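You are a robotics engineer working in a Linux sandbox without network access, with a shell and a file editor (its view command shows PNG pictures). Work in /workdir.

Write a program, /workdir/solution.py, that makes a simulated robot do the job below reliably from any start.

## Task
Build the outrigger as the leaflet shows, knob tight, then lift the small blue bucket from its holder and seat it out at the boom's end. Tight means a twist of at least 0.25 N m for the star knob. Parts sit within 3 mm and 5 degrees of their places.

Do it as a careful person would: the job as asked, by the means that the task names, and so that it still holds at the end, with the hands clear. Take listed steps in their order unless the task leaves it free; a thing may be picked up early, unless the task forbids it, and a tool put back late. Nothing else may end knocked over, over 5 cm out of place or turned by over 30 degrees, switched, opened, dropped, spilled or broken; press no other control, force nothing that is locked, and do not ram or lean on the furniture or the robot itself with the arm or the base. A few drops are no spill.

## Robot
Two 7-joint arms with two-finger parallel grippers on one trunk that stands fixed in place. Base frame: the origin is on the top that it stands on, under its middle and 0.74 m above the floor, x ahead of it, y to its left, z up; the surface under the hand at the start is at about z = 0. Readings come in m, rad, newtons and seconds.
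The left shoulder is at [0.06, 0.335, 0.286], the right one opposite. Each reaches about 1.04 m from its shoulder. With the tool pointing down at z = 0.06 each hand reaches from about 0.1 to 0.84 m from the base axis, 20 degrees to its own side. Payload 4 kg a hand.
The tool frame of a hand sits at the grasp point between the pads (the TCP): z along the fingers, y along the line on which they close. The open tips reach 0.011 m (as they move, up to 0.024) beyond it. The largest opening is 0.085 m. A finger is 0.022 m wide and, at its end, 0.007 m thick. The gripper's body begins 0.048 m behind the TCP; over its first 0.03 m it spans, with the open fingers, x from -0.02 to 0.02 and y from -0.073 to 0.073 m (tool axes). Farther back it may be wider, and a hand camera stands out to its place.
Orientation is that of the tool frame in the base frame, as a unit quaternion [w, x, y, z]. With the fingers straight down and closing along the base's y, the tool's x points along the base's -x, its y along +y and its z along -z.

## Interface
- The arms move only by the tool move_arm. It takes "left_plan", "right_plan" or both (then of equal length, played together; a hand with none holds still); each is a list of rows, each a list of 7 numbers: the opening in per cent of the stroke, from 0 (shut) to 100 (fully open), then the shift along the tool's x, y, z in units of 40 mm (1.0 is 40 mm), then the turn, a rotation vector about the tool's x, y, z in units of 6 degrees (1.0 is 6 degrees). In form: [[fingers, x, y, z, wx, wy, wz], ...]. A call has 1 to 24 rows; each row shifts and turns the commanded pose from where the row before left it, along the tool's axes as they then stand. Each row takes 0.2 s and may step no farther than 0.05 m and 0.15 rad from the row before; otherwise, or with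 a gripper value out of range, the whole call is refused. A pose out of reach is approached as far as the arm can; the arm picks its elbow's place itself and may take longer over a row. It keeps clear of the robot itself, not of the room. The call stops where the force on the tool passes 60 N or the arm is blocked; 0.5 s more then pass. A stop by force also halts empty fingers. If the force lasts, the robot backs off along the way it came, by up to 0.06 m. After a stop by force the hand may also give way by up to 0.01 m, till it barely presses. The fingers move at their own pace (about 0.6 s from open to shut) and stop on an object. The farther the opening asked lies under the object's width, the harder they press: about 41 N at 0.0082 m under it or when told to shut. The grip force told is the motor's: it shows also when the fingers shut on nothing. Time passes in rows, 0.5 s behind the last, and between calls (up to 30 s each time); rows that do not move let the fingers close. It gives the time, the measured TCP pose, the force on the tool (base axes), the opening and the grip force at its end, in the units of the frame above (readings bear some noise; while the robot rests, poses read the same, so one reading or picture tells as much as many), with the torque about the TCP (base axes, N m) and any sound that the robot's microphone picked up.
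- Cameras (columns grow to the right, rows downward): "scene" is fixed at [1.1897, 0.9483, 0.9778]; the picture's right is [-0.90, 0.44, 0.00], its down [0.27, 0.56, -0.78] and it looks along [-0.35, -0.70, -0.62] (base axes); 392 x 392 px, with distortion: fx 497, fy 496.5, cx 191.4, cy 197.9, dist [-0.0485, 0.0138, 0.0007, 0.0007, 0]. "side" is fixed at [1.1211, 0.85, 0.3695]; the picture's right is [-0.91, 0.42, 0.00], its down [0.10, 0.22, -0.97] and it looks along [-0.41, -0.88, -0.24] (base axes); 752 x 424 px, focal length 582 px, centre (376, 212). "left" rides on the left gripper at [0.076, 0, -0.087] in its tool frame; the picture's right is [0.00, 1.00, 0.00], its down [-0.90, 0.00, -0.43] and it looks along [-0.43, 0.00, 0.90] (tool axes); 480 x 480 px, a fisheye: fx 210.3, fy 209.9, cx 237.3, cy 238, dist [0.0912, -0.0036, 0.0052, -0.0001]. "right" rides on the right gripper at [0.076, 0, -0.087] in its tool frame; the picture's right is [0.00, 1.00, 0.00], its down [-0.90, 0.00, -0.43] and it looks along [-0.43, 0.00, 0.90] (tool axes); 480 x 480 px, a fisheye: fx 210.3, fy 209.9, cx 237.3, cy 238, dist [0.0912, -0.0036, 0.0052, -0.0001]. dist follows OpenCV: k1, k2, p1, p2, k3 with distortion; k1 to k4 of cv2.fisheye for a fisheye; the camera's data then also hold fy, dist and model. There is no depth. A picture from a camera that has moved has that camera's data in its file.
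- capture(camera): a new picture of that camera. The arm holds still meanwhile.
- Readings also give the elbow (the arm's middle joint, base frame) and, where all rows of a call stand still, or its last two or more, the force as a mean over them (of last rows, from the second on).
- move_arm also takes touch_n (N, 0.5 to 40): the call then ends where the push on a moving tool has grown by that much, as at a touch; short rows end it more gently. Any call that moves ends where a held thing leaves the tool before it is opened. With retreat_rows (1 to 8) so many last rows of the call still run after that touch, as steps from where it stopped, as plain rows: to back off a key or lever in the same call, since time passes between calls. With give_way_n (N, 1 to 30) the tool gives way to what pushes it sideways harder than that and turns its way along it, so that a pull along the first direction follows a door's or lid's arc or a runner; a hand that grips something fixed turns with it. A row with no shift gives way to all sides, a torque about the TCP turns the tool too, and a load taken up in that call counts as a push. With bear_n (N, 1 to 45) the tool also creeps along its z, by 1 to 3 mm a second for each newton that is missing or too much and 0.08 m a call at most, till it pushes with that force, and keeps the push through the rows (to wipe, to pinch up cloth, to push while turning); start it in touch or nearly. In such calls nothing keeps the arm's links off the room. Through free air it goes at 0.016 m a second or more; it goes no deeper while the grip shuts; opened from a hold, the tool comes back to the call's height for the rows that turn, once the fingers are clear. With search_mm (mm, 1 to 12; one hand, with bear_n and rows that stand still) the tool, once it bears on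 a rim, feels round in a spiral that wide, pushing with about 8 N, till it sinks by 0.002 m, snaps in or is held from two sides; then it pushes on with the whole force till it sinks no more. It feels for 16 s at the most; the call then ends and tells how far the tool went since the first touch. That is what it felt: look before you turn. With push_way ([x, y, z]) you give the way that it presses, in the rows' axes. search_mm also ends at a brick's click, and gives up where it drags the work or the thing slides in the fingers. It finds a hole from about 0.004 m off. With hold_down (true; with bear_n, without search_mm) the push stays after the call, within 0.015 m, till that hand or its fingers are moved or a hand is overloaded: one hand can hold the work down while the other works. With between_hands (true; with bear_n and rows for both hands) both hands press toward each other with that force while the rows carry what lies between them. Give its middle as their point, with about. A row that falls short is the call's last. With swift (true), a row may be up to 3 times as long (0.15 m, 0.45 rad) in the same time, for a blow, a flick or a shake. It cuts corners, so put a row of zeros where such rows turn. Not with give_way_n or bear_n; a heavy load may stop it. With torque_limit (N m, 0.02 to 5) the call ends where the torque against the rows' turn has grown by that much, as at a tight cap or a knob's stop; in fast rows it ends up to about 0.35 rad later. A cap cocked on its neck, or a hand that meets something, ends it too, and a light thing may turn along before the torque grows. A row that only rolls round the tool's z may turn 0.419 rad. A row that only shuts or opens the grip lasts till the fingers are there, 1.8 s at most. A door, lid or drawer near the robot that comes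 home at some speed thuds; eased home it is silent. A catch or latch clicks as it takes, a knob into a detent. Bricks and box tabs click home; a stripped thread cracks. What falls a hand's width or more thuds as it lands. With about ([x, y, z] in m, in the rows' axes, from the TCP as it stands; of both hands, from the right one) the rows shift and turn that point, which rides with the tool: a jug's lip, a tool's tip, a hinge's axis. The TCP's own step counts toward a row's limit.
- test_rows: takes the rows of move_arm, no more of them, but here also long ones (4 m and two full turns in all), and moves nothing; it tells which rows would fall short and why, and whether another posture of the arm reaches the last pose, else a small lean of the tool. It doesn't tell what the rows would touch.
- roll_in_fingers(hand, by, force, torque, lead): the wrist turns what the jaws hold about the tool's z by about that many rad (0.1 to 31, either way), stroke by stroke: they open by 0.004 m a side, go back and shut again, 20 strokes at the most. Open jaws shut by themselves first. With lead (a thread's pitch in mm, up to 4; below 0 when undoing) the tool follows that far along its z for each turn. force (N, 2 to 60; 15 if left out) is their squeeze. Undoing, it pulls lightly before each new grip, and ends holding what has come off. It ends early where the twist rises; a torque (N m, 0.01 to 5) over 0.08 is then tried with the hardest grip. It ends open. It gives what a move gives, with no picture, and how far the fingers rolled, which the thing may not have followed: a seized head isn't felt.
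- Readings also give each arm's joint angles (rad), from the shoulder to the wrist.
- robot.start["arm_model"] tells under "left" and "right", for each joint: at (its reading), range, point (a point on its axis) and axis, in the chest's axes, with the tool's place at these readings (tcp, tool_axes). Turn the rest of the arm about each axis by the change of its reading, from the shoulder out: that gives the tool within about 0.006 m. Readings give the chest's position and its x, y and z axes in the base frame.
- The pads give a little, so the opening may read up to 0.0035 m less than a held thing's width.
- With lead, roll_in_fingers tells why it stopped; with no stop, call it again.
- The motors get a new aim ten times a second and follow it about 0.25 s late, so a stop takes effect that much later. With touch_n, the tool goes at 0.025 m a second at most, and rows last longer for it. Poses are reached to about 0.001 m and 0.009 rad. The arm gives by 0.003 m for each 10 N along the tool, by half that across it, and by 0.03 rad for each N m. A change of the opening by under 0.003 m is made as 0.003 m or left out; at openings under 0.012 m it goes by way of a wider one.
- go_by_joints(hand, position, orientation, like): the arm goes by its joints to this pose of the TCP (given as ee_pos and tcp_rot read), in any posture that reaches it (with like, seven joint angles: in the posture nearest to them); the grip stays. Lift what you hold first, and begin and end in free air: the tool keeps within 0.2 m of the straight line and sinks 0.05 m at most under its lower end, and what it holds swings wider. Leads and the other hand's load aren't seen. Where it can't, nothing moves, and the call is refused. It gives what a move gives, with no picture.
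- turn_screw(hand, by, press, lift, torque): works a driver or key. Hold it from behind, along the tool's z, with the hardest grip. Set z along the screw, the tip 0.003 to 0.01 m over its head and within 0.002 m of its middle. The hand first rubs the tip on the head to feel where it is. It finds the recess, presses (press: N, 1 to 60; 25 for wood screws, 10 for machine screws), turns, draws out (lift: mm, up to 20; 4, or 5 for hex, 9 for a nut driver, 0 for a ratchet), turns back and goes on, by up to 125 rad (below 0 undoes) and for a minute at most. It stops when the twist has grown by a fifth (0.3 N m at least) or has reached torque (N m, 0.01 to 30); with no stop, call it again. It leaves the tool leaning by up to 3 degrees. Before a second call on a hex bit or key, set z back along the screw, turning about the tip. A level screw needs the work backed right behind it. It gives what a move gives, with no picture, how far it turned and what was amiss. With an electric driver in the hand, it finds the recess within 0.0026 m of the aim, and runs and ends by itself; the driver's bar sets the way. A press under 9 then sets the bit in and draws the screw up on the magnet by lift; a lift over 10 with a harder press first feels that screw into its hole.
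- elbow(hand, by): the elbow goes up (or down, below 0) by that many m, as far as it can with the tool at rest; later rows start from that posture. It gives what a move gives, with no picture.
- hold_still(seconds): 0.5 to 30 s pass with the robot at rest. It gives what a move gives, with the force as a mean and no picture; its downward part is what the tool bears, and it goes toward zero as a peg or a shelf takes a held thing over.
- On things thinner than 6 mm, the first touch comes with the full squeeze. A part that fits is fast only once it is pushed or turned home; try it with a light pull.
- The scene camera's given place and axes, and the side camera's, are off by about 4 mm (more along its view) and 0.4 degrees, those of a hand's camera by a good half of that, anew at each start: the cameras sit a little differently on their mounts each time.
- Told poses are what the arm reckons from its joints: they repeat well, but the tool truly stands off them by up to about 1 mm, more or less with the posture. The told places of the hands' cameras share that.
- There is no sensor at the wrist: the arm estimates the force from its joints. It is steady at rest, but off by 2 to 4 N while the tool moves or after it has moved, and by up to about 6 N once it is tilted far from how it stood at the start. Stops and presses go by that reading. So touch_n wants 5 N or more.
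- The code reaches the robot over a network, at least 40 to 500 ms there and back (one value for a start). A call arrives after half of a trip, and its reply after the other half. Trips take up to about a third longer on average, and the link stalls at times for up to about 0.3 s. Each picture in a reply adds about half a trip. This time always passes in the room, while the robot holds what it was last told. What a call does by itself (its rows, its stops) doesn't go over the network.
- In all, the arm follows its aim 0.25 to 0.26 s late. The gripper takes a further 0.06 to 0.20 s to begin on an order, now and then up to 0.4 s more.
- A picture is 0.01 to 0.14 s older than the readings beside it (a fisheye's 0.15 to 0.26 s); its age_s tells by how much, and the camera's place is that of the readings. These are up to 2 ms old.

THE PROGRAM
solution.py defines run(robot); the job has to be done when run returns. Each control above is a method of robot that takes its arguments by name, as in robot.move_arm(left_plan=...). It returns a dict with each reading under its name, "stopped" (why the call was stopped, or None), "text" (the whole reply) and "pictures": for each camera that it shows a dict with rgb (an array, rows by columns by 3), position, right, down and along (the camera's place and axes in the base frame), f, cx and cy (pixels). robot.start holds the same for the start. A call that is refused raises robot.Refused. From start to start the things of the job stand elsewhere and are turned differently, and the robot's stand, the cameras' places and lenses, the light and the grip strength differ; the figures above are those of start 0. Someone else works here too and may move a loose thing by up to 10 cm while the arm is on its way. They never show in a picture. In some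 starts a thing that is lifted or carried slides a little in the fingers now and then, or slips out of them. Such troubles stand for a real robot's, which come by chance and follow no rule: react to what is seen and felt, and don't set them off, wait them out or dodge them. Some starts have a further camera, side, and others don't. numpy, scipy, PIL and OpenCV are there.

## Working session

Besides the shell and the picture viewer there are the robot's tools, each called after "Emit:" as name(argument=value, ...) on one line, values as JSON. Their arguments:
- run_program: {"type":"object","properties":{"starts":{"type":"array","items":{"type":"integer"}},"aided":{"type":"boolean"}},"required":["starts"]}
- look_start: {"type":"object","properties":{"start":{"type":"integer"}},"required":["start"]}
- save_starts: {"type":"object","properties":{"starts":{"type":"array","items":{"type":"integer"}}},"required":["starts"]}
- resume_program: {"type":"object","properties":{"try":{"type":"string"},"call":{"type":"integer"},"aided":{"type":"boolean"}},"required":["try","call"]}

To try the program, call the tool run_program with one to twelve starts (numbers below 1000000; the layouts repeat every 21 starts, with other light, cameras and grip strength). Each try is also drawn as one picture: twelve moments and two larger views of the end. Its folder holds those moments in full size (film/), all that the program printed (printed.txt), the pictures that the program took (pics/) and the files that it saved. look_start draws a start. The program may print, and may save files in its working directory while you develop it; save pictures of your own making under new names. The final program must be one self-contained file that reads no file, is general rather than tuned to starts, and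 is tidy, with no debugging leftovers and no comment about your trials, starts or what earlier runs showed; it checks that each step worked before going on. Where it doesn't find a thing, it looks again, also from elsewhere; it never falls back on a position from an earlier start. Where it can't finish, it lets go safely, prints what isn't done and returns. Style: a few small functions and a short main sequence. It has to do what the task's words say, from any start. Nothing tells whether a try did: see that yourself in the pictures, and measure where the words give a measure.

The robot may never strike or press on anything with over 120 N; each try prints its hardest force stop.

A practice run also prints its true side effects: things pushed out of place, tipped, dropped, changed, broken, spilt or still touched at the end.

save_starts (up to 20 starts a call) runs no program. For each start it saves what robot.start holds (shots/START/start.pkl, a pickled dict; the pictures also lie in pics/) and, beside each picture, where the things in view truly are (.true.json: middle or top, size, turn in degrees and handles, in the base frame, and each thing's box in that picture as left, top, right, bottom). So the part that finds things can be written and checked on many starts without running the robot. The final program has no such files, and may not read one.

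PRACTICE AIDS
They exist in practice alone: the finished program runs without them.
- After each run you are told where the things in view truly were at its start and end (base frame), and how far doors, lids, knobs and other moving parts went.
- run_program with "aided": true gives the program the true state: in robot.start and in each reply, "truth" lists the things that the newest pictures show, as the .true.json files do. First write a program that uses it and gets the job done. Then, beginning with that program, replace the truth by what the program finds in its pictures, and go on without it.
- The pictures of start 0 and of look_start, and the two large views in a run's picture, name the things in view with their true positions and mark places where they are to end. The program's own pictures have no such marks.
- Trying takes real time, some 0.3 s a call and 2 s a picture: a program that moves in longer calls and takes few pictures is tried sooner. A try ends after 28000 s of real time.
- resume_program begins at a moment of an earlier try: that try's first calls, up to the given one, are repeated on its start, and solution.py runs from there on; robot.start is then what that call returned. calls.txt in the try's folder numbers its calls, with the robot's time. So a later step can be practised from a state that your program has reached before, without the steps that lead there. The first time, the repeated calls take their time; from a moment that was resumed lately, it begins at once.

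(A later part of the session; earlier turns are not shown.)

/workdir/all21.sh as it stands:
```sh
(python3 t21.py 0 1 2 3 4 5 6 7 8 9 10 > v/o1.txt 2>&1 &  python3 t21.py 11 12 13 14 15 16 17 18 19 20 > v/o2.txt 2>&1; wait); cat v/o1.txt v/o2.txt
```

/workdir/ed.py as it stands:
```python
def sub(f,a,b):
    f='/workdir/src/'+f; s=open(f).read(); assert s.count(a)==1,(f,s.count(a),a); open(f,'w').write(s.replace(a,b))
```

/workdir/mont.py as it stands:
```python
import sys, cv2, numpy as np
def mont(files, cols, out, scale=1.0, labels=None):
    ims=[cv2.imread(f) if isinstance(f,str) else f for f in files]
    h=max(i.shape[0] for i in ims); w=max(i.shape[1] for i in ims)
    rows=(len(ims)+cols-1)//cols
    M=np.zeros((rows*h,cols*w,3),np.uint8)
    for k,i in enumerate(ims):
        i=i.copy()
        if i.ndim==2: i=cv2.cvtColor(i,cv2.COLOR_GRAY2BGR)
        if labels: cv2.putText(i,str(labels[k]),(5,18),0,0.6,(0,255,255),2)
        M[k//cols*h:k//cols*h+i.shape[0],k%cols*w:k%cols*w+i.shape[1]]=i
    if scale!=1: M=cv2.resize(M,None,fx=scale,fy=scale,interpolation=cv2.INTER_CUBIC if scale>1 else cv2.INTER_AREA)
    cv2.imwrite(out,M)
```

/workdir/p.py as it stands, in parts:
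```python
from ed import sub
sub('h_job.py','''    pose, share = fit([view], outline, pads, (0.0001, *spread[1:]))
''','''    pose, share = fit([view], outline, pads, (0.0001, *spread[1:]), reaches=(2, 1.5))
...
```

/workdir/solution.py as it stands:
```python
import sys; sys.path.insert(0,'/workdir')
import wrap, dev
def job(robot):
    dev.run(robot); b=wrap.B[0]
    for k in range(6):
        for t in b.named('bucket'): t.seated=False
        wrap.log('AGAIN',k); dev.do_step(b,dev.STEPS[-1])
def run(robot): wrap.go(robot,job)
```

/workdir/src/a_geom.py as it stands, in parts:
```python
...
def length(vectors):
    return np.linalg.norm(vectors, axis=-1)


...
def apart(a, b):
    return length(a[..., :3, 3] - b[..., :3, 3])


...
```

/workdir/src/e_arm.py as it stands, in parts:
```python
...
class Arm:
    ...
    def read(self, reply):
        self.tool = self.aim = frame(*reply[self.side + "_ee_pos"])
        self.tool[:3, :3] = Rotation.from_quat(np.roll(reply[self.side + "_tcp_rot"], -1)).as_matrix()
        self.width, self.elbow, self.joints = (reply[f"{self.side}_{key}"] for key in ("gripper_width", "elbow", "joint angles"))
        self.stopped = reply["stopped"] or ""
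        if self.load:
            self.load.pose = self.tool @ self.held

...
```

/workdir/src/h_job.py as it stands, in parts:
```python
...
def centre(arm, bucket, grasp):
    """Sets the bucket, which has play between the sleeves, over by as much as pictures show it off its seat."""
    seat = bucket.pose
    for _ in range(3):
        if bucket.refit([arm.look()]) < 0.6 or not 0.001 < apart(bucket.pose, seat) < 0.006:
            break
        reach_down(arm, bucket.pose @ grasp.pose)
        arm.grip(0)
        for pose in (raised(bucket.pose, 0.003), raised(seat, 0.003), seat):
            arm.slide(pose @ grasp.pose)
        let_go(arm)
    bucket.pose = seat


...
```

Emit:
run_program(starts=[3045,4038,3039,3043], aided=true)

```text
start 3045: the program ran to its end; ended at 826 s after 340 calls; force stops 0; side effects: none; picture: runs/050_start3045/film.png
truly, at the start (base frame, m): riser block middle [0.528, -0.121, 0.016], turned 89.0 degrees; boom middle [0.755, -0.159, 0.013], turned 93.0 degrees; carrier cross middle [0.529, 0.314, 0.024], turned -159.0 degrees; small bucket middle [0.596, -0.473, 0.082], turned 93.0 degrees; guide sleeve middle [0.854, -0.022, 0.029], turned -43.0 degrees; guide sleeve middle [0.843, 0.149, 0.029], turned -10.0 degrees; guide sleeve middle [0.691, 0.119, 0.029], turned -63.0 degrees; guide sleeve middle [0.708, 0.253, 0.029], turned -96.0 degrees; star knob middle [0.773, -0.427, 0.009], turned -78.0 degrees; outrigger leaflet middle [0.356, -0.217, 0.133], turned 99.0 degrees; small bucket handle middle [0.65, -0.47, 0.109], turned to -25.0 degrees (shut -25.0, open 205.0); small bucket holder middle [0.596, -0.473, 0.03], turned 93.0 degrees; calculator middle [0.31, 0.35, 0.01], turned 104.0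 degrees
truly, at the end (base frame, m): riser block middle [0.605, -0.219, 0.028], turned 90.0 degrees; boom middle [0.605, -0.15, 0.056], turned 90.0 degrees; carrier cross middle [0.606, -0.016, 0.08], turned -180.0 degrees; small bucket middle [0.605, -0.016, 0.138], turned 90.0 degrees; guide sleeve middle [0.606, -0.09, 0.099], turned -75.0 degrees; guide sleeve middle [0.532, -0.016, 0.099], turned -40.0 degrees; guide sleeve middle [0.68, -0.015, 0.099], turned -72.0 degrees; guide sleeve middle [0.606, 0.058, 0.099], turned -116.0 degrees; star knob middle [0.605, -0.265, 0.065], turned -108.0 degrees; small bucket handle middle [0.66, -0.016, 0.165], turned to -25.0 degrees (shut -25.0, open 205.0); outrigger leaflet middle [0.356, -0.217, 0.133], turned 99.0 degrees; peg strip middle [0.78, 0.16, 0.013], turned 90.0 degrees; small bucket holder middle [0.596, -0.473, 0.03], turned 93.0 degrees
truly, parts that move: small bucket handle turns from -25 (shut) to 205 (open) degrees: -25 at the start, -25 to -25 on the way, -25 at the end; light switch rocker turns from -7 (shut) to 7 (open) degrees: 7 at the start, 7 to 7 on the way, 7 at the end
The outrigger is built, the knob is tight and the bucket is seated.

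start 4038: the program ran to its end; ended at 1205 s after 469 calls; force stops 0; side effects: none; picture: runs/050_start4038/film.png
truly, at the start (base frame, m): riser block middle [0.732, -0.142, 0.016], turned 71.0 degrees; boom middle [0.817, -0.232, 0.013], turned 91.0 degrees; carrier cross middle [0.601, 0.186, 0.024], turned 51.0 degrees; small bucket middle [0.677, -0.428, 0.082], turned 92.0 degrees; guide sleeve middle [0.676, -0.262, 0.008], turned 63.0 degrees; guide sleeve middle [0.548, -0.037, 0.029], turned -43.0 degrees; guide sleeve middle [0.762, 0.26, 0.039], turned -37.0 degrees; guide sleeve middle [0.727, 0.349, 0.029], turned 134.0 degrees; star knob middle [0.834, -0.527, 0.009], turned 153.0 degrees; outrigger leaflet middle [0.408, -0.222, 0.133], turned 89.0 degrees; small bucket handle middle [0.732, -0.426, 0.109], turned to -25.0 degrees (shut -25.0, open 205.0); small bucket holder middle [0.677, -0.428, 0.03], turned 92.0 degrees; calculator middle [0.31, 0.35, 0.01], turned 104.0 degrees
truly, at the end (base frame, m): riser block middle [0.606, -0.219, 0.028], turned 90.0 degrees; boom middle [0.605, -0.15, 0.056], turned 90.0 degrees; carrier cross middle [0.605, -0.015, 0.08], turned 90.0 degrees; small bucket middle [0.605, -0.014, 0.138], turned 90.0 degrees; guide sleeve middle [0.679, -0.015, 0.099], turned -87.0 degrees; guide sleeve middle [0.531, -0.014, 0.099], turned -55.0 degrees; guide sleeve middle [0.604, -0.088, 0.099], turned -69.0 degrees; guide sleeve middle [0.606, 0.059, 0.099], turned 104.0 degrees; star knob middle [0.605, -0.265, 0.065], turned 135.0 degrees; small bucket handle middle [0.659, -0.014, 0.165], turned to -25.0 degrees (shut -25.0, open 205.0); outrigger leaflet middle [0.408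, -0.222, 0.133], turned 89.0 degrees; peg strip middle [0.771, 0.167, 0.013], turned 84.0 degrees; small bucket holder middle [0.677, -0.428, 0.03], turned 92.0 degrees
truly, parts that move: small bucket handle turns from -25 (shut) to 205 (open) degrees: -25 at the start, -25 to -25 on the way, -25 at the end; light switch rocker turns from -7 (shut) to 7 (open) degrees: 7 at the start, 7 to 7 on the way, 7 at the end
Looking again: the knob is not in the fingers.
Looking again: the sleeve is not in the fingers.
The outrigger is built, the knob is tight and the bucket is seated.

start 3039: the program ran to its end; ended at 973 s after 363 calls; force stops 0; side effects: none; picture: runs/050_start3039/film.png
truly, at the start (base frame, m): riser block middle [0.544, -0.163, 0.016], turned -92.0 degrees; boom middle [0.396, -0.378, 0.013], turned 1.0 degrees; carrier cross middle [0.837, -0.115, 0.024], turned 97.0 degrees; small bucket middle [0.107, -0.181, 0.082], turned 2.0 degrees; guide sleeve middle [0.679, -0.21, 0.029], turned 170.0 degrees; guide sleeve middle [0.436, -0.259, 0.029], turned -32.0 degrees; guide sleeve middle [0.671, -0.123, 0.029], turned 82.0 degrees; guide sleeve middle [0.721, -0.388, 0.029], turned -156.0 degrees; star knob middle [0.366, -0.234, 0.009], turned 156.0 degrees; outrigger leaflet middle [0.466, 0.098, 0.133], turned 16.0 degrees; small bucket handle middle [0.109, -0.235, 0.109], turned to -25.0 degrees (shut -25.0, open 205.0)
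truly, at the end (base frame, m): riser block middle [0.33, -0.155, 0.028], turned 0.0 degrees; boom middle [0.401, -0.155, 0.056], turned 0.0 degrees; carrier cross middle [0.536, -0.156, 0.08], turned -179.0 degrees; small bucket middle [0.536, -0.156, 0.138], turned 0.0 degrees; guide sleeve middle [0.537, -0.23, 0.099], turned 172.0 degrees; guide sleeve middle [0.462, -0.157, 0.099], turned -20.0 degrees; guide sleeve middle [0.534, -0.082, 0.099], turned 94.0 degrees; guide sleeve middle [0.61, -0.155, 0.099], turned -135.0 degrees; star knob middle [0.285, -0.155, 0.065], turned 140.0 degrees; small bucket handle middle [0.536, -0.21, 0.165], turned to -25.0 degrees (shut -25.0, open 205.0); outrigger leaflet middle [0.466, 0.098, 0.133], turned 16.0 degrees; peg strip middle [0.71, -0.33, 0.013], turned 0.0 degrees
truly, parts that move: small bucket handle turns from -25 (shut) to 205 (open) degrees: -25 at the start, -25 to -25 on the way, -25 at the end; light switch rocker turns from -7 (shut) to 7 (open) degrees: 7 at the start, 7 to 7 on the way, 7 at the end
The outrigger is built, the knob is tight and the bucket is seated.

start 3043: the program ran to its end; ended at 1011 s after 342 calls; force stops 0; side effects: none; picture: runs/050_start3043/film.png
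truly, at the start (base frame, m): riser block middle [0.574, -0.051, 0.016], turned 133.0 degrees; boom middle [0.518, 0.106, 0.013], turned 136.0 degrees; carrier cross middle [0.222, 0.166, 0.024], turned -112.0 degrees; small bucket middle [0.576, -0.348, 0.082], turned 115.0 degrees; guide sleeve middle [0.367, 0.061, 0.029], turned -124.0 degrees; guide sleeve middle [0.325, 0.373, 0.029], turned 145.0 degrees; guide sleeve middle [0.362, 0.318, 0.029], turned 171.0 degrees; guide sleeve middle [0.098, 0.235, 0.029], turned 136.0 degrees; star knob middle [0.72, -0.065, 0.009], turned 164.0 degrees; outrigger leaflet middle [0.221, -0.192, 0.133], turned 142.0 degrees; small bucket handle middle [0.626, -0.325, 0.109], turned to -25.0 degrees (shut -25.0, open 205.0); small bucket holder middle [0.576, -0.348, 0.03], turned 115.0 degrees; peg strip middle [0.297, 0.311, 0.013], turned 135.0 degrees
truly, at the end (base frame, m): riser block middle [0.442, -0.081, 0.028], turned 135.0 degrees; boom middle [0.393, -0.033, 0.056], turned 135.0 degrees; carrier cross middle [0.297, 0.063, 0.08], turned -136.0 degrees; small bucket middle [0.296, 0.063, 0.138], turned 135.0 degrees; guide sleeve middle [0.244, 0.011, 0.099], turned -140.0 degrees; guide sleeve middle [0.246, 0.116, 0.099], turned 88.0 degrees; guide sleeve middle [0.35, 0.115, 0.099], turned 164.0 degrees; guide sleeve middle [0.349, 0.01, 0.099], turned -39.0 degrees; star knob middle [0.474, -0.113, 0.065], turned 133.0 degrees; small bucket handle middle [0.334, 0.101, 0.165], turned to -25.0 degrees (shut -25.0, open 205.0); outrigger leaflet middle [0.221, -0.192, 0.133], turned 142.0 degrees; small bucket holder middle [0.576, -0.348, 0.03], turned 115.0 degrees; peg strip middle [0.297, 0.311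, 0.013], turned 135.0 degrees; mug middle [0.544, -0.601, 0.048], turned -25.0 degrees
truly, parts that move: small bucket handle turns from -25 (shut) to 205 (open) degrees: -25 at the start, -25 to -25 on the way, -25 at the end; light switch rocker turns from -7 (shut) to 7 (open) degrees: 7 at the start, 7 to 7 on the way, 7 at the end
Looking again: the riser is not where it was.
The outrigger is built, the knob is tight and the bucket is seated.
```

```bash
cd /workdir; cat > t113.py <<'E'
from dev import *
import re
def nums(s): return np.array([float(x) for x in re.findall(r'-?\d+\.?\d*',s)])
for f in sorted(glob.glob('runs/0%s_*/log.txt'%sys.argv[1])):
    L=open(f).read().split('\n'); print(f[5:-8])
    for i,l in enumerate(L):
        if re.match(r'refit\[\d+\] cross',l) and L[i-1].startswith('hold') and 'bucket' in L[i-1]:
            cerr=nums(l.split('ERR')[1]); cat=nums(l.split(' at ')[1].split(']')[0]); out=[]
            for b in L[i+1:]:
                if b.startswith(('fit_part','hold')): break
                if re.match(r'refit\[\d+\] bucket',b):
                    bat=nums(b.split(' at ')[1].split(']')[0]); berr=nums(b.split('ERR')[1])
                    out.append(f'{(bat-cat)[:2].round(1)}/{length((bat-cat)[:2]-(berr-cerr)[:2]):.1f}')
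            print('   ',l.split()[3],' '.join(out[:-1]),b[:30] if 'TROUBLE' in b else '')
E
python3 t113.py 50 | sed 's/  */ /g'
```

```text
050_start3039
 0.77 [-0.5 -0.5]/1.1 
 0.82 [-0.7 0.8]/2.1 [0.6 0.8]/2.0 
 0.80 [-1.1 0.3]/1.5 [0.3 0. ]/1.4 
 0.80 [0.3 2.1]/1.9 [-0.1 -0.8]/1.1 
 0.80 [0.4 1.2]/2.0 [ 1.1 -1.2]/1.1 [-1.7 -0.3]/2.0 
 0.78 [-0.3 0.8]/1.5 
 0.80 [-1.2 2.1]/2.4 [ 0.3 -0.5]/0.1 
050_start3043
 0.83 [-0.4 0. ]/0.1 
 0.80 [-0.7 -0.4]/0.0 
 0.71 [-0.4 -0.1]/0.0 
 0.78 [ 0.1 -0.2]/0.8 
 0.80 [-0.4 0.9]/1.4 [-0.9 0. ]/0.0 
 0.80 [0. 1.4]/2.1 [0.2 0.7]/1.0 
 0.86 [0.3 0.8]/1.0 
050_start3045
 0.57 [-0.8 -1.2]/0.9 [1.5 0.9]/2.3 [-0.2 -0.2]/0.0 
 0.73 [0.3 0. ]/1.1 
 0.83 [-1. 2.3]/2.0 [-0.7 0.4]/0.1 
 0.77 [-0.6 2. ]/2.0 [0. 0.5]/1.5 
 0.66 [-1.1 0.4]/0.1 [-0.6 0.4]/1.0 
 0.77 [-0.4 1.8]/2.2 [0.1 0.7]/2.1 
 0.74 [0.2 1.8]/1.9 [-0.3 0.8]/1.0 
050_start4038
 0.73 [-0.8 -2.1]/2.3 [0.2 0.4]/0.0 
 0.66 [-0.6 -0.1]/0.9 
 0.74 [-0.4 -1. ]/1.0 [-0.1 0.3]/1.3 
 0.65 [ 0.9 -0.9]/2.0 [-0.2 -1.2]/1.0 [-0.4 0.9]/1.0 
 0.60 [0.2 0.4]/1.3 
 0.71 [0.8 0.1]/1.0 
 0.69 [0.3 0. ]/1.1 
```

```bash
cd /workdir; python3 - <<'E'
from ed import sub
sub('h_job.py','not 0.001 < apart(bucket.pose, seat) < 0.006','not 0.0012 < apart(bucket.pose, seat) < 0.006')
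E
python3 build.py; python3 - <<'E'
import ast,re,collections
s=open('/workdir/solution.py').read(); t=ast.parse(s)
defs=[n.name for n in ast.walk(t) if isinstance(n,(ast.FunctionDef,ast.ClassDef))]
defs+=[x.id for n in t.body if isinstance(n,ast.Assign) for tg in n.targets for x in ast.walk(tg) if isinstance(x,ast.Name)]
defs+=[a.asname or a.name for n in t.body if isinstance(n,(ast.Import,ast.ImportFrom)) for a in n.names]
print('unused',[d for d in defs if len(re.findall(r'\b'+d+r'\b',s))<2])
for f in ast.walk(t):
    if isinstance(f,ast.FunctionDef):
        st={x.id for x in ast.walk(f) if isinstance(x,ast.Name) and isinstance(x.ctx,ast.Store)}|{a.arg for a in f.args.args}
        ld={x.id for x in ast.walk(f) if isinstance(x,ast.Name) and isinstance(x.ctx,ast.Load)}
        u=st-ld-{'_','self'}
        if u: print(f.name,u)
print('longest',sorted(((f.end_lineno-f.lineno+1,f.name) for f in ast.walk(t) if isinstance(f,ast.FunctionDef)),reverse=True)[:6])
E
grep -nEi "trial|debug|earlier run|start [0-9]|truth|open\(|pickle|imwrite|TODO" solution.py; grep -n "print(" solution.py | cut -c1-120; cat build.py; bash all21.sh | grep -c FAIL
```

```text
unused ['run']
outline {'eye'}
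longest [(27, 'make_shapes'), (26, 'route'), (26, 'rough_poses'), (23, 'fit_part'), (21, 'put_down'), (21, 'plan_handover')]
1565:            print(f"Looking again: {trouble}.")
1585:        print("The outrigger is built, the knob is tight and the bucket is seated.")
1587:        print(f"Stopped: {trouble}. Not done: {', '.join(step.name for step in to_do)}.")
import glob
parts=[open(f).read().strip('\n') for f in sorted(glob.glob('/workdir/src/[a-z]_*.py'))]
open('/workdir/solution.py','w').write('\n\n\n'.join(parts)+'\n')
0
```

```bash
cd /workdir; cp solution.py old/solution_051.py; grep -n "def outline" -A9 solution.py | cut -c1-150
```

```text
155:    def outline(self, eye):
156-        lines = [silhouette(*edge, eye) if isinstance(edge, tuple) else face(edge, eye) for edge, _ in self.edges]
157-        return np.vstack(lines), np.repeat([tint for _, tint in self.edges], [len(line) for line in lines], 0)
158-
159-
160-class Moved:
161-    """A shape's outline as it lies in another frame, such as that of the tool that holds it."""
162-
163-    def __init__(self, shape, pose):
164-        self.shape, self.pose = shape, pose
--
166:    def outline(self, eye):
167-        lines, tint = self.shape.outline(apply(inv(self.pose), eye))
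168-        return apply(self.pose, lines.reshape(-1, 3)).reshape(-1, 2, 3), tint
169-
170-
171-ANY, DARK, PALE = (0, 0, 0, 0), (-0.7, -0.5, -0.3, 0), (0, 0.4, 0.9, 0)
172-RED, ORANGE, YELLOW, BLUE = (0, 0, 0, 100), (1.2, -1.2, 0, 0), (0.5, 0.5, -1, 0), (-0.8, 0, 0.8, 0)
173-PLATE, LABEL = block(0, 0, 0.219, 0.083, 0, 0.012), block(0.02, -0.0305, 0.07, 0.0155, 0, 0.012)
174-RISER, BOOM = block(0, 0, 0.19, 0.036, 0, 0.032), block(0, 0, 0.31, 0.034, 0, 0.012)
175-STRIP, SLEEVE = block(0, 0, 0.2, 0.05, 0, 0.01), post(0, 0, 0.0079, 0, 0.058)
--
238:    def outline(self, eye):
239-        half = np.vstack([segments(np.linspace(edge[3:], edge[:3], 9))[:-1] for edge in JAW_EDGES])
240-        lines = np.vstack([half, half[:, ::-1] * (1, -1, 1)])
241-        return lines, np.tile(DARK, (len(lines), 1))
242-
243-
244-def tip_reach(width):
245-    """How far the finger tips stand out beyond the TCP at this opening."""
246-    return np.sqrt(0.057 ** 2 - (width / 2 - 0.0056) ** 2) - 0.0325
247-
```

Emit:
run_program(starts=[3048,3049,3050,3051,3052,3053,3054,3055,3056,3057,3058,3059])

```text
start 3048: the program ran to its end; ended at 640 s after 208 calls; force stops 0; side effects: none; picture: runs/051_start3048/film.png
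truly, at the start (base frame, m): riser block middle [0.697, -0.186, 0.016], turned 89.0 degrees; boom middle [0.805, -0.271, 0.013], turned -90.0 degrees; carrier cross middle [0.53, 0.248, 0.024], turned 109.0 degrees; small bucket middle [0.557, -0.474, 0.082], turned 87.0 degrees; guide sleeve middle [0.753, -0.27, 0.029], turned 175.0 degrees; guide sleeve middle [0.763, 0.174, 0.039], turned -42.0 degrees; guide sleeve middle [0.705, 0.296, 0.029], turned -45.0 degrees; guide sleeve middle [0.603, 0.081, 0.029], turned -117.0 degrees; star knob middle [0.787, -0.514, 0.009], turned 133.0 degrees; outrigger leaflet middle [0.34, -0.253, 0.133], turned 88.0 degrees; small bucket handle middle [0.611, -0.477, 0.109], turned to -25.0 degrees (shut -25.0, open 205.0); small bucket holder middle [0.557, -0.474, 0.03], turned 87.0 degrees; calculator middle [0.31, 0.35, 0.01], turned 104.0 degrees
truly, at the end (base frame, m): riser block middle [0.605, -0.22, 0.028], turned 90.0 degrees; boom middle [0.605, -0.15, 0.056], turned 90.0 degrees; carrier cross middle [0.606, -0.015, 0.08], turned 91.0 degrees; small bucket middle [0.607, -0.015, 0.138], turned 90.0 degrees; guide sleeve middle [0.607, -0.088, 0.099], turned -162.0 degrees; guide sleeve middle [0.532, -0.016, 0.099], turned -72.0 degrees; guide sleeve middle [0.605, 0.059, 0.099], turned -75.0 degrees; guide sleeve middle [0.68, -0.014, 0.099], turned -138.0 degrees; star knob middle [0.605, -0.265, 0.065], turned 130.0 degrees; small bucket handle middle [0.662, -0.016, 0.165], turned to -25.0 degrees (shut -25.0, open 205.0); outrigger leaflet middle [0.34, -0.253, 0.133], turned 88.0 degrees; peg strip middle [0.773, 0.102, 0.013], turned 115.0 degrees; calculator middle [0.31, 0.35, 0.01], turned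 104.0 degrees
truly, parts that move: small bucket handle turns from -25 (shut) to 205 (open) degrees: -25 at the start, -25 to -25 on the way, -25 at the end; light switch rocker turns from -7 (shut) to 7 (open) degrees: 7 at the start, 7 to 7 on the way, 7 at the end
The outrigger is built, the knob is tight and the bucket is seated.

start 3049: the program ran to its end; ended at 868 s after 250 calls; force stops 0; side effects: none; picture: runs/051_start3049/film.png
truly, at the start (base frame, m): riser block middle [0.348, 0.034, 0.016], turned 18.0 degrees; boom middle [0.64, 0.058, 0.013], turned -37.0 degrees; carrier cross middle [0.164, 0.17, 0.024], turned -58.0 degrees; small bucket middle [0.652, -0.293, 0.082], turned 135.0 degrees; guide sleeve middle [0.487, 0.17, 0.029], turned 169.0 degrees; guide sleeve middle [0.438, 0.339, 0.029], turned -80.0 degrees; guide sleeve middle [0.518, 0.199, 0.029], turned 95.0 degrees; guide sleeve middle [0.318, 0.216, 0.029], turned -23.0 degrees; star knob middle [0.668, -0.09, 0.009], turned -169.0 degrees; outrigger leaflet middle [0.271, -0.229, 0.133], turned 128.0 degrees; peg strip middle [0.368, 0.311, 0.013], turned 135.0 degrees; small bucket handle middle [0.69, -0.255, 0.109], turned to -25.0 degrees (shut -25.0, open 205.0)
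truly, at the end (base frame, m): riser block middle [0.513, -0.082, 0.028], turned -45.0 degrees; boom middle [0.463, -0.032, 0.056], turned 135.0 degrees; carrier cross middle [0.368, 0.063, 0.08], turned -135.0 degrees; small bucket middle [0.368, 0.062, 0.138], turned 135.0 degrees; guide sleeve middle [0.421, 0.01, 0.099], turned 164.0 degrees; guide sleeve middle [0.421, 0.115, 0.099], turned -114.0 degrees; guide sleeve middle [0.316, 0.116, 0.099], turned 62.0 degrees; guide sleeve middle [0.316, 0.011, 0.099], turned -52.0 degrees; star knob middle [0.544, -0.113, 0.065], turned 165.0 degrees; small bucket handle middle [0.407, 0.101, 0.165], turned to -25.0 degrees (shut -25.0, open 205.0); outrigger leaflet middle [0.271, -0.229, 0.133], turned 128.0 degrees; peg strip middle [0.368, 0.311, 0.013], turned 135.0 degrees
truly, parts that move: small bucket handle turns from -25 (shut) to 205 (open) degrees: -25 at the start, -25 to -25 on the way, -25 at the end; light switch rocker turns from -7 (shut) to 7 (open) degrees: 7 at the start, 7 to 7 on the way, 7 at the end
Looking again: the boom is not in the fingers.
The outrigger is built, the knob is tight and the bucket is seated.

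start 3050: the program ran to its end; ended at 746 s after 227 calls; force stops 0; side effects: none; picture: runs/051_start3050/film.png
truly, at the start (base frame, m): riser block middle [0.485, -0.046, 0.016], turned 93.0 degrees; boom middle [0.501, -0.333, 0.013], turned 48.0 degrees; carrier cross middle [0.672, 0.118, 0.024], turned 125.0 degrees; small bucket middle [0.217, -0.436, 0.082], turned 31.0 degrees; guide sleeve middle [0.436, -0.231, 0.029], turned 49.0 degrees; guide sleeve middle [0.866, 0.047, 0.029], turned 149.0 degrees; guide sleeve middle [0.622, -0.3, 0.029], turned -180.0 degrees; guide sleeve middle [0.522, -0.207, 0.029], turned 27.0 degrees; star knob middle [0.371, -0.493, 0.009], turned -27.0 degrees; small bucket handle middle [0.245, -0.482, 0.109], turned to -25.0 degrees (shut -25.0, open 205.0); peg strip middle [0.735, -0.085, 0.013], turned 45.0 degrees; outrigger leaflet middle [0.236, -0.009, 0.133], turned 46.0 degrees; small bucket holder middle [0.217, -0.436, 0.03], turned 31.0 degrees
truly, at the end (base frame, m): riser block middle [0.343, -0.23, 0.028], turned 44.0 degrees; boom middle [0.393, -0.18, 0.056], turned 45.0 degrees; carrier cross middle [0.489, -0.085, 0.08], turned 135.0 degrees; small bucket middle [0.488, -0.084, 0.138], turned 44.0 degrees; guide sleeve middle [0.541, -0.033, 0.099], turned 75.0 degrees; guide sleeve middle [0.541, -0.137, 0.099], turned 126.0 degrees; guide sleeve middle [0.436, -0.033, 0.099], turned -145.0 degrees; guide sleeve middle [0.437, -0.137, 0.099], turned 41.0 degrees; star knob middle [0.311, -0.262, 0.065], turned 12.0 degrees; small bucket handle middle [0.526, -0.124, 0.165], turned to -25.0 degrees (shut -25.0, open 205.0); outrigger leaflet middle [0.236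, -0.009, 0.133], turned 46.0 degrees; light switch rocker middle [-0.024, -0.661, 0.453], turned to 7.0 degrees (shut -7.0, open 7.0); peg strip middle [0.735, -0.085, 0.013], turned 45.0 degrees; small bucket holder middle [0.217, -0.436, 0.03], turned 31.0 degrees
truly, parts that move: small bucket handle turns from -25 (shut) to 205 (open) degrees: -25 at the start, -25 to -25 on the way, -25 at the end; light switch rocker turns from -7 (shut) to 7 (open) degrees: 7 at the start, 7 to 7 on the way, 7 at the end
Looking again: the knob is not where it was.
The outrigger is built, the knob is tight and the bucket is seated.

start 3051: the program ran to its end; ended at 725 s after 235 calls; force stops 0; side effects: none; picture: runs/051_start3051/film.png
truly, at the start (base frame, m): riser block middle [0.732, -0.142, 0.016], turned 71.0 degrees; boom middle [0.817, -0.232, 0.013], turned 91.0 degrees; carrier cross middle [0.601, 0.186, 0.024], turned 51.0 degrees; small bucket middle [0.677, -0.428, 0.082], turned 92.0 degrees; guide sleeve middle [0.676, -0.262, 0.008], turned 63.0 degrees; guide sleeve middle [0.548, -0.037, 0.029], turned -43.0 degrees; guide sleeve middle [0.762, 0.26, 0.039], turned -37.0 degrees; guide sleeve middle [0.727, 0.349, 0.029], turned 134.0 degrees; star knob middle [0.834, -0.527, 0.009], turned 153.0 degrees; outrigger leaflet middle [0.408, -0.222, 0.133], turned 89.0 degrees; small bucket handle middle [0.732, -0.426, 0.109], turned to -25.0 degrees (shut -25.0, open 205.0); small bucket holder middle [0.677, -0.428, 0.03], turned 92.0 degrees
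truly, at the end (base frame, m): riser block middle [0.605, -0.221, 0.028], turned 89.0 degrees; boom middle [0.605, -0.15, 0.056], turned 90.0 degrees; carrier cross middle [0.606, -0.015, 0.08], turned 90.0 degrees; small bucket middle [0.607, -0.016, 0.138], turned 89.0 degrees; guide sleeve middle [0.68, -0.015, 0.099], turned 10.0 degrees; guide sleeve middle [0.532, -0.016, 0.099], turned -54.0 degrees; guide sleeve middle [0.606, -0.09, 0.099], turned -67.0 degrees; guide sleeve middle [0.606, 0.058, 0.099], turned 105.0 degrees; star knob middle [0.605, -0.265, 0.065], turned 133.0 degrees; small bucket handle middle [0.662, -0.016, 0.165], turned to -25.0 degrees (shut -25.0, open 205.0); outrigger leaflet middle [0.408, -0.222, 0.133], turned 89.0 degrees; peg strip middle [0.771, 0.167, 0.013], turned 84.0 degrees
truly, parts that move: small bucket handle turns from -25 (shut) to 205 (open) degrees: -25 at the start, -25 to -25 on the way, -25 at the end; light switch rocker turns from -7 (shut) to 7 (open) degrees: 7 at the start, 7 to 7 on the way, 7 at the end
The outrigger is built, the knob is tight and the bucket is seated.

start 3052: the program ran to its end; ended at 703 s after 235 calls; force stops 0; side effects: none; picture: runs/051_start3052/film.png
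truly, at the start (base frame, m): riser block middle [0.711, -0.28, 0.016], turned 80.0 degrees; boom middle [0.783, -0.136, 0.013], turned 90.0 degrees; carrier cross middle [0.585, 0.184, 0.024], turned 150.0 degrees; small bucket middle [0.622, -0.496, 0.082], turned 97.0 degrees; guide sleeve middle [0.551, -0.042, 0.029], turned 111.0 degrees; guide sleeve middle [0.713, -0.039, 0.029], turned -97.0 degrees; guide sleeve middle [0.591, 0.01, 0.029], turned 29.0 degrees; guide sleeve middle [0.511, -0.098, 0.029], turned 165.0 degrees; star knob middle [0.76, -0.455, 0.009], turned -86.0 degrees; outrigger leaflet middle [0.339, -0.24, 0.133], turned 82.0 degrees; small bucket handle middle [0.676, -0.489, 0.109], turned to -25.0 degrees (shut -25.0, open 205.0); small bucket holder middle [0.622, -0.496, 0.03], turned 97.0 degrees; mug middle [0.31, -0.66, 0.048], turned -70.0 degrees
truly, at the end (base frame, m): riser block middle [0.606, -0.22, 0.028], turned 90.0 degrees; boom middle [0.605, -0.15, 0.057], turned 90.0 degrees; carrier cross middle [0.606, -0.015, 0.08], turned -180.0 degrees; small bucket middle [0.606, -0.014, 0.138], turned 90.0 degrees; guide sleeve middle [0.532, -0.016, 0.099], turned 108.0 degrees; guide sleeve middle [0.68, -0.015, 0.099], turned -36.0 degrees; guide sleeve middle [0.605, 0.059, 0.099], turned 31.0 degrees; guide sleeve middle [0.607, -0.089, 0.099], turned 155.0 degrees; star knob middle [0.605, -0.265, 0.065], turned -95.0 degrees; small bucket handle middle [0.66, -0.015, 0.165], turned to -25.0 degrees (shut -25.0, open 205.0); outrigger leaflet middle [0.339, -0.24, 0.133], turned 82.0 degrees; peg strip middle [0.78, 0.16, 0.013], turned 90.0 degrees
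truly, parts that move: small bucket handle turns from -25 (shut) to 205 (open) degrees: -25 at the start, -25 to -25 on the way, -25 at the end; light switch rocker turns from -7 (shut) to 7 (open) degrees: 7 at the start, 7 to 7 on the way, 7 at the end
The outrigger is built, the knob is tight and the bucket is seated.

start 3053: the program ran to its end; ended at 657 s after 224 calls; force stops 0; side effects: none; picture: runs/051_start3053/film.png
truly, at the start (base frame, m): riser block middle [0.415, -0.557, 0.016], turned 104.0 degrees; boom middle [0.386, -0.791, 0.013], turned 42.0 degrees; carrier cross middle [0.545, -0.412, 0.024], turned -44.0 degrees; small bucket middle [0.036, -0.793, 0.082], turned 30.0 degrees; guide sleeve middle [0.292, -0.641, 0.041], turned 92.0 degrees; guide sleeve middle [0.754, -0.406, 0.029], turned 135.0 degrees; guide sleeve middle [0.645, -0.32, 0.029], turned -129.0 degrees; guide sleeve middle [0.798, -0.458, 0.029], turned 68.0 degrees; star knob middle [0.239, -0.802, 0.009], turned -37.0 degrees; small bucket handle middle [0.063, -0.84, 0.109], turned to -25.0 degrees (shut -25.0, open 205.0); small bucket holder middle [0.036, -0.793, 0.03], turned 30.0 degrees; outrigger leaflet middle [0.184, -0.461, 0.133], turned 42.0 degrees; calculator middle [0.467, -0.042, 0.01], turned 59.0 degrees
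truly, at the end (base frame, m): riser block middle [0.273, -0.655, 0.028], turned 45.0 degrees; boom middle [0.322, -0.604, 0.056], turned 45.0 degrees; carrier cross middle [0.417, -0.509, 0.08], turned -46.0 degrees; small bucket middle [0.417, -0.508, 0.138], turned 44.0 degrees; guide sleeve middle [0.47, -0.457, 0.099], turned -161.0 degrees; guide sleeve middle [0.365, -0.56, 0.099], turned 111.0 degrees; guide sleeve middle [0.366, -0.456, 0.099], turned -153.0 degrees; guide sleeve middle [0.47, -0.562, 0.099], turned 52.0 degrees; star knob middle [0.241, -0.686, 0.065], turned -61.0 degrees; small bucket handle middle [0.455, -0.547, 0.165], turned to -25.0 degrees (shut -25.0, open 205.0); outrigger leaflet middle [0.184, -0.461, 0.133], turned 42.0 degrees; peg strip middle [0.665, -0.509, 0.013], turned 45.0 degrees; calculator middle [0.467, -0.042, 0.01], turned 59.0 degrees; tray middle [-0.007, 0.191, 0.013], turned -135.0 degrees
truly, parts that move: small bucket handle turns from -25 (shut) to 205 (open) degrees: -25 at the start, -25 to -25 on the way, -25 at the end; light switch rocker turns from -7 (shut) to 7 (open) degrees: 7 at the start, 7 to 7 on the way, 7 at the end
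Looking again: the held thing left the tool.
The outrigger is built, the knob is tight and the bucket is seated.

start 3054: the program ran to its end; ended at 903 s after 299 calls; force stops 0; side effects: none; picture: runs/051_start3054/film.png
truly, at the start (base frame, m): riser block middle [0.571, 0.011, 0.016], turned 148.0 degrees; boom middle [0.64, 0.081, 0.013], turned 140.0 degrees; carrier cross middle [0.239, 0.12, 0.024], turned -34.0 degrees; small bucket middle [0.694, -0.275, 0.082], turned 132.0 degrees; guide sleeve middle [0.464, -0.014, 0.041], turned -16.0 degrees; guide sleeve middle [0.389, 0.094, 0.029], turned 121.0 degrees; guide sleeve middle [0.397, 0.356, 0.029], turned -157.0 degrees; guide sleeve middle [0.495, 0.212, 0.029], turned 142.0 degrees; star knob middle [0.767, -0.133, 0.009], turned 107.0 degrees; outrigger leaflet middle [0.326, -0.27, 0.133], turned 136.0 degrees; peg strip middle [0.368, 0.311, 0.013], turned 135.0 degrees
truly, at the end (base frame, m): riser block middle [0.512, -0.081, 0.028], turned 135.0 degrees; boom middle [0.463, -0.032, 0.056], turned 135.0 degrees; carrier cross middle [0.368, 0.063, 0.08], turned -45.0 degrees; small bucket middle [0.367, 0.064, 0.138], turned 136.0 degrees; guide sleeve middle [0.421, 0.116, 0.099], turned -21.0 degrees; guide sleeve middle [0.316, 0.011, 0.099], turned 95.0 degrees; guide sleeve middle [0.421, 0.011, 0.099], turned 149.0 degrees; guide sleeve middle [0.316, 0.115, 0.099], turned 126.0 degrees; star knob middle [0.544, -0.113, 0.065], turned 73.0 degrees; small bucket handle middle [0.405, 0.103, 0.165], turned to -25.0 degrees (shut -25.0, open 205.0); outrigger leaflet middle [0.326, -0.27, 0.133], turned 136.0 degrees; peg strip middle [0.368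, 0.311, 0.013], turned 135.0 degrees
truly, parts that move: small bucket handle turns from -25 (shut) to 205 (open) degrees: -25 at the start, -25 to -25 on the way, -25 at the end; light switch rocker turns from -7 (shut) to 7 (open) degrees: 7 at the start, 7 to 7 on the way, 7 at the end
Looking again: the held thing left the tool.
The outrigger is built, the knob is tight and the bucket is seated.

start 3055: the program ran to its end; ended at 656 s after 218 calls; force stops 0; side effects: none; picture: runs/051_start3055/film.png
truly, at the start (base frame, m): riser block middle [0.242, -0.289, 0.016], turned 0.0 degrees; boom middle [0.389, -0.401, 0.013], turned -3.0 degrees; carrier cross middle [0.718, -0.185, 0.024], turned 88.0 degrees; small bucket middle [0.005, -0.163, 0.082], turned -7.0 degrees; guide sleeve middle [0.379, -0.283, 0.029], turned 172.0 degrees; guide sleeve middle [0.54, -0.191, 0.029], turned -33.0 degrees; guide sleeve middle [0.535, -0.147, 0.029], turned -40.0 degrees; guide sleeve middle [0.527, -0.274, 0.029], turned 131.0 degrees; star knob middle [0.17, -0.392, 0.009], turned 106.0 degrees; outrigger leaflet middle [0.29, 0.065, 0.133], turned -2.0 degrees; peg strip middle [0.66, -0.38, 0.013], turned 0.0 degrees
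truly, at the end (base frame, m): riser block middle [0.281, -0.205, 0.028], turned 0.0 degrees; boom middle [0.351, -0.206, 0.056], turned 0.0 degrees; carrier cross middle [0.486, -0.207, 0.08], turned 180.0 degrees; small bucket middle [0.486, -0.207, 0.138], turned 0.0 degrees; guide sleeve middle [0.56, -0.207, 0.099], turned -178.0 degrees; guide sleeve middle [0.486, -0.133, 0.099], turned -64.0 degrees; guide sleeve middle [0.485, -0.281, 0.099], turned -21.0 degrees; guide sleeve middle [0.412, -0.206, 0.099], turned 152.0 degrees; star knob middle [0.235, -0.205, 0.065], turned 99.0 degrees; small bucket handle middle [0.486, -0.261, 0.165], turned to -25.0 degrees (shut -25.0, open 205.0); peg strip middle [0.66, -0.38, 0.013], turned 0.0 degrees; outrigger leaflet middle [0.29, 0.065, 0.133], turned -2.0 degrees
truly, parts that move: small bucket handle turns from -25 (shut) to 205 (open) degrees: -25 at the start, -25 to -25 on the way, -25 at the end
The outrigger is built, the knob is tight and the bucket is seated.

start 3056: the program ran to its end; ended at 1134 s after 323 calls; force stops 0; side effects: none; picture: runs/051_start3056/film.png
truly, at the start (base frame, m): riser block middle [0.597, -0.015, 0.016], turned 142.0 degrees; boom middle [0.65, 0.03, 0.013], turned 133.0 degrees; carrier cross middle [0.153, 0.177, 0.024], turned -72.0 degrees; small bucket middle [0.694, -0.273, 0.082], turned 153.0 degrees; guide sleeve middle [0.372, 0.047, 0.029], turned -164.0 degrees; guide sleeve middle [0.256, 0.345, 0.029], turned -46.0 degrees; guide sleeve middle [0.48, 0.078, 0.029], turned 2.0 degrees; guide sleeve middle [0.49, 0.155, 0.029], turned 102.0 degrees; star knob middle [0.808, -0.141, 0.009], turned -111.0 degrees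; peg strip middle [0.368, 0.311, 0.013], turned 135.0 degrees; outrigger leaflet middle [0.315, -0.277, 0.133], turned 140.0 degrees; small bucket handle middle [0.719, -0.225, 0.109], turned to -25.0 degrees (shut -25.0, open 205.0); small bucket holder middle [0.694, -0.273, 0.03], turned 153.0 degrees
truly, at the end (base frame, m): riser block middle [0.513, -0.081, 0.028], turned 135.0 degrees; boom middle [0.463, -0.032, 0.056], turned 135.0 degrees; carrier cross middle [0.368, 0.064, 0.08], turned -135.0 degrees; small bucket middle [0.369, 0.065, 0.138], turned 134.0 degrees; guide sleeve middle [0.316, 0.117, 0.099], turned 173.0 degrees; guide sleeve middle [0.315, 0.013, 0.099], turned -91.0 degrees; guide sleeve middle [0.421, 0.116, 0.099], turned -2.0 degrees; guide sleeve middle [0.42, 0.012, 0.099], turned 96.0 degrees; star knob middle [0.544, -0.113, 0.065], turned -137.0 degrees; small bucket handle middle [0.408, 0.103, 0.165], turned to -25.0 degrees (shut -25.0, open 205.0); outrigger leaflet middle [0.315, -0.277, 0.133], turned 140.0 degrees; peg strip middle [0.368, 0.311, 0.013], turned 135.0 degrees
truly, parts that move: small bucket handle turns from -25 (shut) to 205 (open) degrees: -25 at the start, -25 to -25 on the way, -25 at the end
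Looking again: the boom did not go onto its seat.
Looking again: the held thing left the tool.
The outrigger is built, the knob is tight and the bucket is seated.

start 3057: the program ran to its end; ended at 682 s after 213 calls; force stops 0; side effects: none; picture: runs/051_start3057/film.png
truly, at the start (base frame, m): riser block middle [0.443, -0.152, 0.016], turned -56.0 degrees; boom middle [0.606, 0.012, 0.013], turned -50.0 degrees; carrier cross middle [0.298, 0.124, 0.024], turned -42.0 degrees; small bucket middle [0.682, -0.31, 0.082], turned 129.0 degrees; guide sleeve middle [0.279, 0.439, 0.029], turned -73.0 degrees; guide sleeve middle [0.321, 0.263, 0.029], turned 152.0 degrees; guide sleeve middle [0.447, 0.198, 0.029], turned -178.0 degrees; guide sleeve middle [0.149, 0.091, 0.029], turned -140.0 degrees; star knob middle [0.748, -0.141, 0.009], turned 99.0 degrees; outrigger leaflet middle [0.257, -0.208, 0.133], turned 137.0 degrees; peg strip middle [0.368, 0.311, 0.013], turned 135.0 degrees; small bucket handle middle [0.725, -0.276, 0.109], turned to -25.0 degrees (shut -25.0, open 205.0); small bucket holder middle [0.682, -0.31, 0.03], turned 129.0 degrees
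truly, at the end (base frame, m): riser block middle [0.512, -0.081, 0.028], turned -45.0 degrees; boom middle [0.464, -0.032, 0.056], turned 135.0 degrees; carrier cross middle [0.368, 0.064, 0.08], turned -45.0 degrees; small bucket middle [0.368, 0.064, 0.138], turned 135.0 degrees; guide sleeve middle [0.421, 0.012, 0.099], turned -118.0 degrees; guide sleeve middle [0.316, 0.116, 0.099], turned 147.0 degrees; guide sleeve middle [0.316, 0.011, 0.099], turned 165.0 degrees; guide sleeve middle [0.42, 0.116, 0.099], turned -165.0 degrees; star knob middle [0.544, -0.113, 0.065], turned 82.0 degrees; small bucket handle middle [0.407, 0.103, 0.165], turned to -25.0 degrees (shut -25.0, open 205.0); outrigger leaflet middle [0.257, -0.208, 0.133], turned 137.0 degrees; peg strip middle [0.368, 0.311, 0.013], turned 135.0 degrees
truly, parts that move: small bucket handle turns from -25 (shut) to 205 (open) degrees: -25 at the start, -25 to -25 on the way, -25 at the end; light switch rocker turns from -7 (shut) to 7 (open) degrees: 7 at the start, 7 to 7 on the way, 7 at the end
The outrigger is built, the knob is tight and the bucket is seated.

start 3058: the program ran to its end; ended at 647 s after 214 calls; force stops 0; side effects: none; picture: runs/051_start3058/film.png
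truly, at the start (base frame, m): riser block middle [0.634, -0.075, 0.016], turned -40.0 degrees; boom middle [0.826, -0.167, 0.013], turned 86.0 degrees; carrier cross middle [0.613, 0.303, 0.024], turned -107.0 degrees; small bucket middle [0.717, -0.488, 0.082], turned 54.0 degrees; guide sleeve middle [0.744, -0.149, 0.029], turned 148.0 degrees; guide sleeve middle [0.743, -0.034, 0.029], turned -169.0 degrees; guide sleeve middle [0.51, 0.126, 0.029], turned 110.0 degrees; guide sleeve middle [0.611, 0.048, 0.029], turned 154.0 degrees; star knob middle [0.734, -0.285, 0.009], turned -52.0 degrees; outrigger leaflet middle [0.385, -0.213, 0.133], turned 103.0 degrees; calculator middle [0.31, 0.35, 0.01], turned 104.0 degrees; small bucket handle middle [0.761, -0.52, 0.109], turned to -25.0 degrees (shut -25.0, open 205.0)
truly, at the end (base frame, m): riser block middle [0.605, -0.219, 0.028], turned -90.0 degrees; boom middle [0.605, -0.149, 0.056], turned 90.0 degrees; carrier cross middle [0.605, -0.015, 0.08], turned -90.0 degrees; small bucket middle [0.606, -0.014, 0.138], turned 90.0 degrees; guide sleeve middle [0.605, -0.089, 0.099], turned 158.0 degrees; guide sleeve middle [0.679, -0.014, 0.099], turned -160.0 degrees; guide sleeve middle [0.531, -0.015, 0.099], turned 91.0 degrees; guide sleeve middle [0.605, 0.059, 0.099], turned 175.0 degrees; star knob middle [0.605, -0.265, 0.065], turned -82.0 degrees; small bucket handle middle [0.66, -0.014, 0.165], turned to -25.0 degrees (shut -25.0, open 205.0); outrigger leaflet middle [0.385, -0.213, 0.133], turned 103.0 degrees; calculator middle [0.31, 0.35, 0.01], turned 104.0 degrees; peg strip middle [0.78, 0.16, 0.013], turned 90.0 degrees
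truly, parts that move: small bucket handle turns from -25 (shut) to 205 (open) degrees: -25 at the start, -25 to -25 on the way, -25 at the end; light switch rocker turns from -7 (shut) to 7 (open) degrees: 7 at the start, 7 to 7 on the way, 7 at the end
The outrigger is built, the knob is tight and the bucket is seated.

start 3059: the program ran to its end; ended at 626 s after 185 calls; force stops 0; side effects: none; picture: runs/051_start3059/film.png
truly, at the start (base frame, m): riser block middle [0.609, -0.023, 0.016], turned -53.0 degrees; boom middle [0.615, 0.084, 0.013], turned 136.0 degrees; carrier cross middle [0.175, 0.097, 0.024], turned -43.0 degrees; small bucket middle [0.692, -0.26, 0.082], turned 137.0 degrees; guide sleeve middle [0.652, 0.111, 0.029], turned -97.0 degrees; guide sleeve middle [0.463, 0.203, 0.029], turned -108.0 degrees; guide sleeve middle [0.261, 0.336, 0.029], turned 93.0 degrees; guide sleeve middle [0.378, -0.012, 0.029], turned -75.0 degrees; star knob middle [0.796, -0.104, 0.009], turned 179.0 degrees; outrigger leaflet middle [0.345, -0.263, 0.133], turned 123.0 degrees; peg strip middle [0.368, 0.311, 0.013], turned 135.0 degrees; small bucket handle middle [0.729, -0.221, 0.109], turned to -25.0 degrees (shut -25.0, open 205.0); small bucket holder middle [0.692, -0.26, 0.03], turned 137.0 degrees
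truly, at the end (base frame, m): riser block middle [0.513, -0.081, 0.028], turned -45.0 degrees; boom middle [0.463, -0.032, 0.056], turned 135.0 degrees; carrier cross middle [0.369, 0.064, 0.08], turned -45.0 degrees; small bucket middle [0.37, 0.064, 0.138], turned 135.0 degrees; guide sleeve middle [0.421, 0.117, 0.099], turned -110.0 degrees; guide sleeve middle [0.316, 0.116, 0.099], turned -121.0 degrees; guide sleeve middle [0.421, 0.012, 0.099], turned 38.0 degrees; guide sleeve middle [0.317, 0.012, 0.099], turned -57.0 degrees; star knob middle [0.544, -0.113, 0.065], turned 147.0 degrees; small bucket handle middle [0.408, 0.102, 0.165], turned to -25.0 degrees (shut -25.0, open 205.0); outrigger leaflet middle [0.345, -0.263, 0.133], turned 123.0 degrees; peg strip middle [0.368, 0.311, 0.013], turned 135.0 degrees
truly, parts that move: small bucket handle turns from -25 (shut) to 205 (open) degrees: -25 at the start, -25 to -25 on the way, -25 at the end; light switch rocker turns from -7 (shut) to 7 (open) degrees: 7 at the start, 7 to 7 on the way, 7 at the end
The outrigger is built, the knob is tight and the bucket is seated.
```

```bash
cd /workdir && cmp solution.py old/solution_051.py && echo same && python3 -m py_compile solution.py && wc -l solution.py && grep -nE "open\(|pickle|truth|imwrite|\.save\(|np\.load" solution.py; tail -60 solution.py
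```

```text
same
1588 solution.py
            hover(bench, arm, grasp, pose)
            reach_down(arm, pose)
            tight = any(twist_up(arm, by, 0.3) and (twist_up(arm, 1, 0.5) or twist_up(arm, 1, 0.35)) for by in (15, 15, 15, 8))
            arm.slide(raised(arm.aim, 0.06))
            if tight:
                knob.pose = raised(knob.pose, -0.0073)
                return
        free_hands(bench)
    raise Trouble("the knob did not come tight")


def free_hands(bench):
    """Sets a part that is still held back where it came from, and raises the open hands."""
    for arm in bench.arms:
        with contextlib.suppress(Trouble):
            if arm.load and still_held(arm) and length((arm.aim - arm.origin)[:2, 3]) > 0.01:
                bench.travel(arm, arm.above(arm.origin, 0.06))
                arm.slide(raised(arm.origin, 0.02), touch_n=8)
        with contextlib.suppress(Trouble):
            if arm.load and still_held(arm):
                arm.slide(raised(arm.aim, -apply(arm.tool @ arm.held, arm.load.shape.skin)[:, 2].min() - 0.005), touch_n=8)
        with contextlib.suppress(Trouble):
            if arm.opening == 0:
                let_go(arm)
            if arm.tool[2, 3] < 0.2:
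                arm.slide(arm.above(arm.aim, 0.2 - arm.tool[2, 3]))


def do_step(bench, step):
    """Fits a part; after a mishap it frees the hands, looks at the seat and over the table, and tries again."""
    for attempts in range(9, -1, -1):
        try:
            return fit_part(bench, step)
        except (Trouble, bench.robot.Refused) as trouble:
            if not attempts:
                raise
            print(f"Looking again: {trouble}.")
        free_hands(bench)
        part = Thing(step.name, seat_of(bench, step))
        part.seated = sits_on(bench.look_at(part), part, part.pose)
        bench.things += [part] * int(part.seated)
        bench.survey()
        if part.seated:
            return part


def run(robot):
    bench, to_do = Bench(robot), list(STEPS)
    try:
        bench.find_plate()
        bench.survey()
        while to_do:
            part = do_step(bench, to_do[0])
            if part.name == "knob":
                tighten(bench, part)
            to_do.pop(0)
        print("The outrigger is built, the knob is tight and the bucket is seated.")
    except (Trouble, robot.Refused) as trouble:
        print(f"Stopped: {trouble}. Not done: {', '.join(step.name for step in to_do)}.")
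    free_hands(bench)
```

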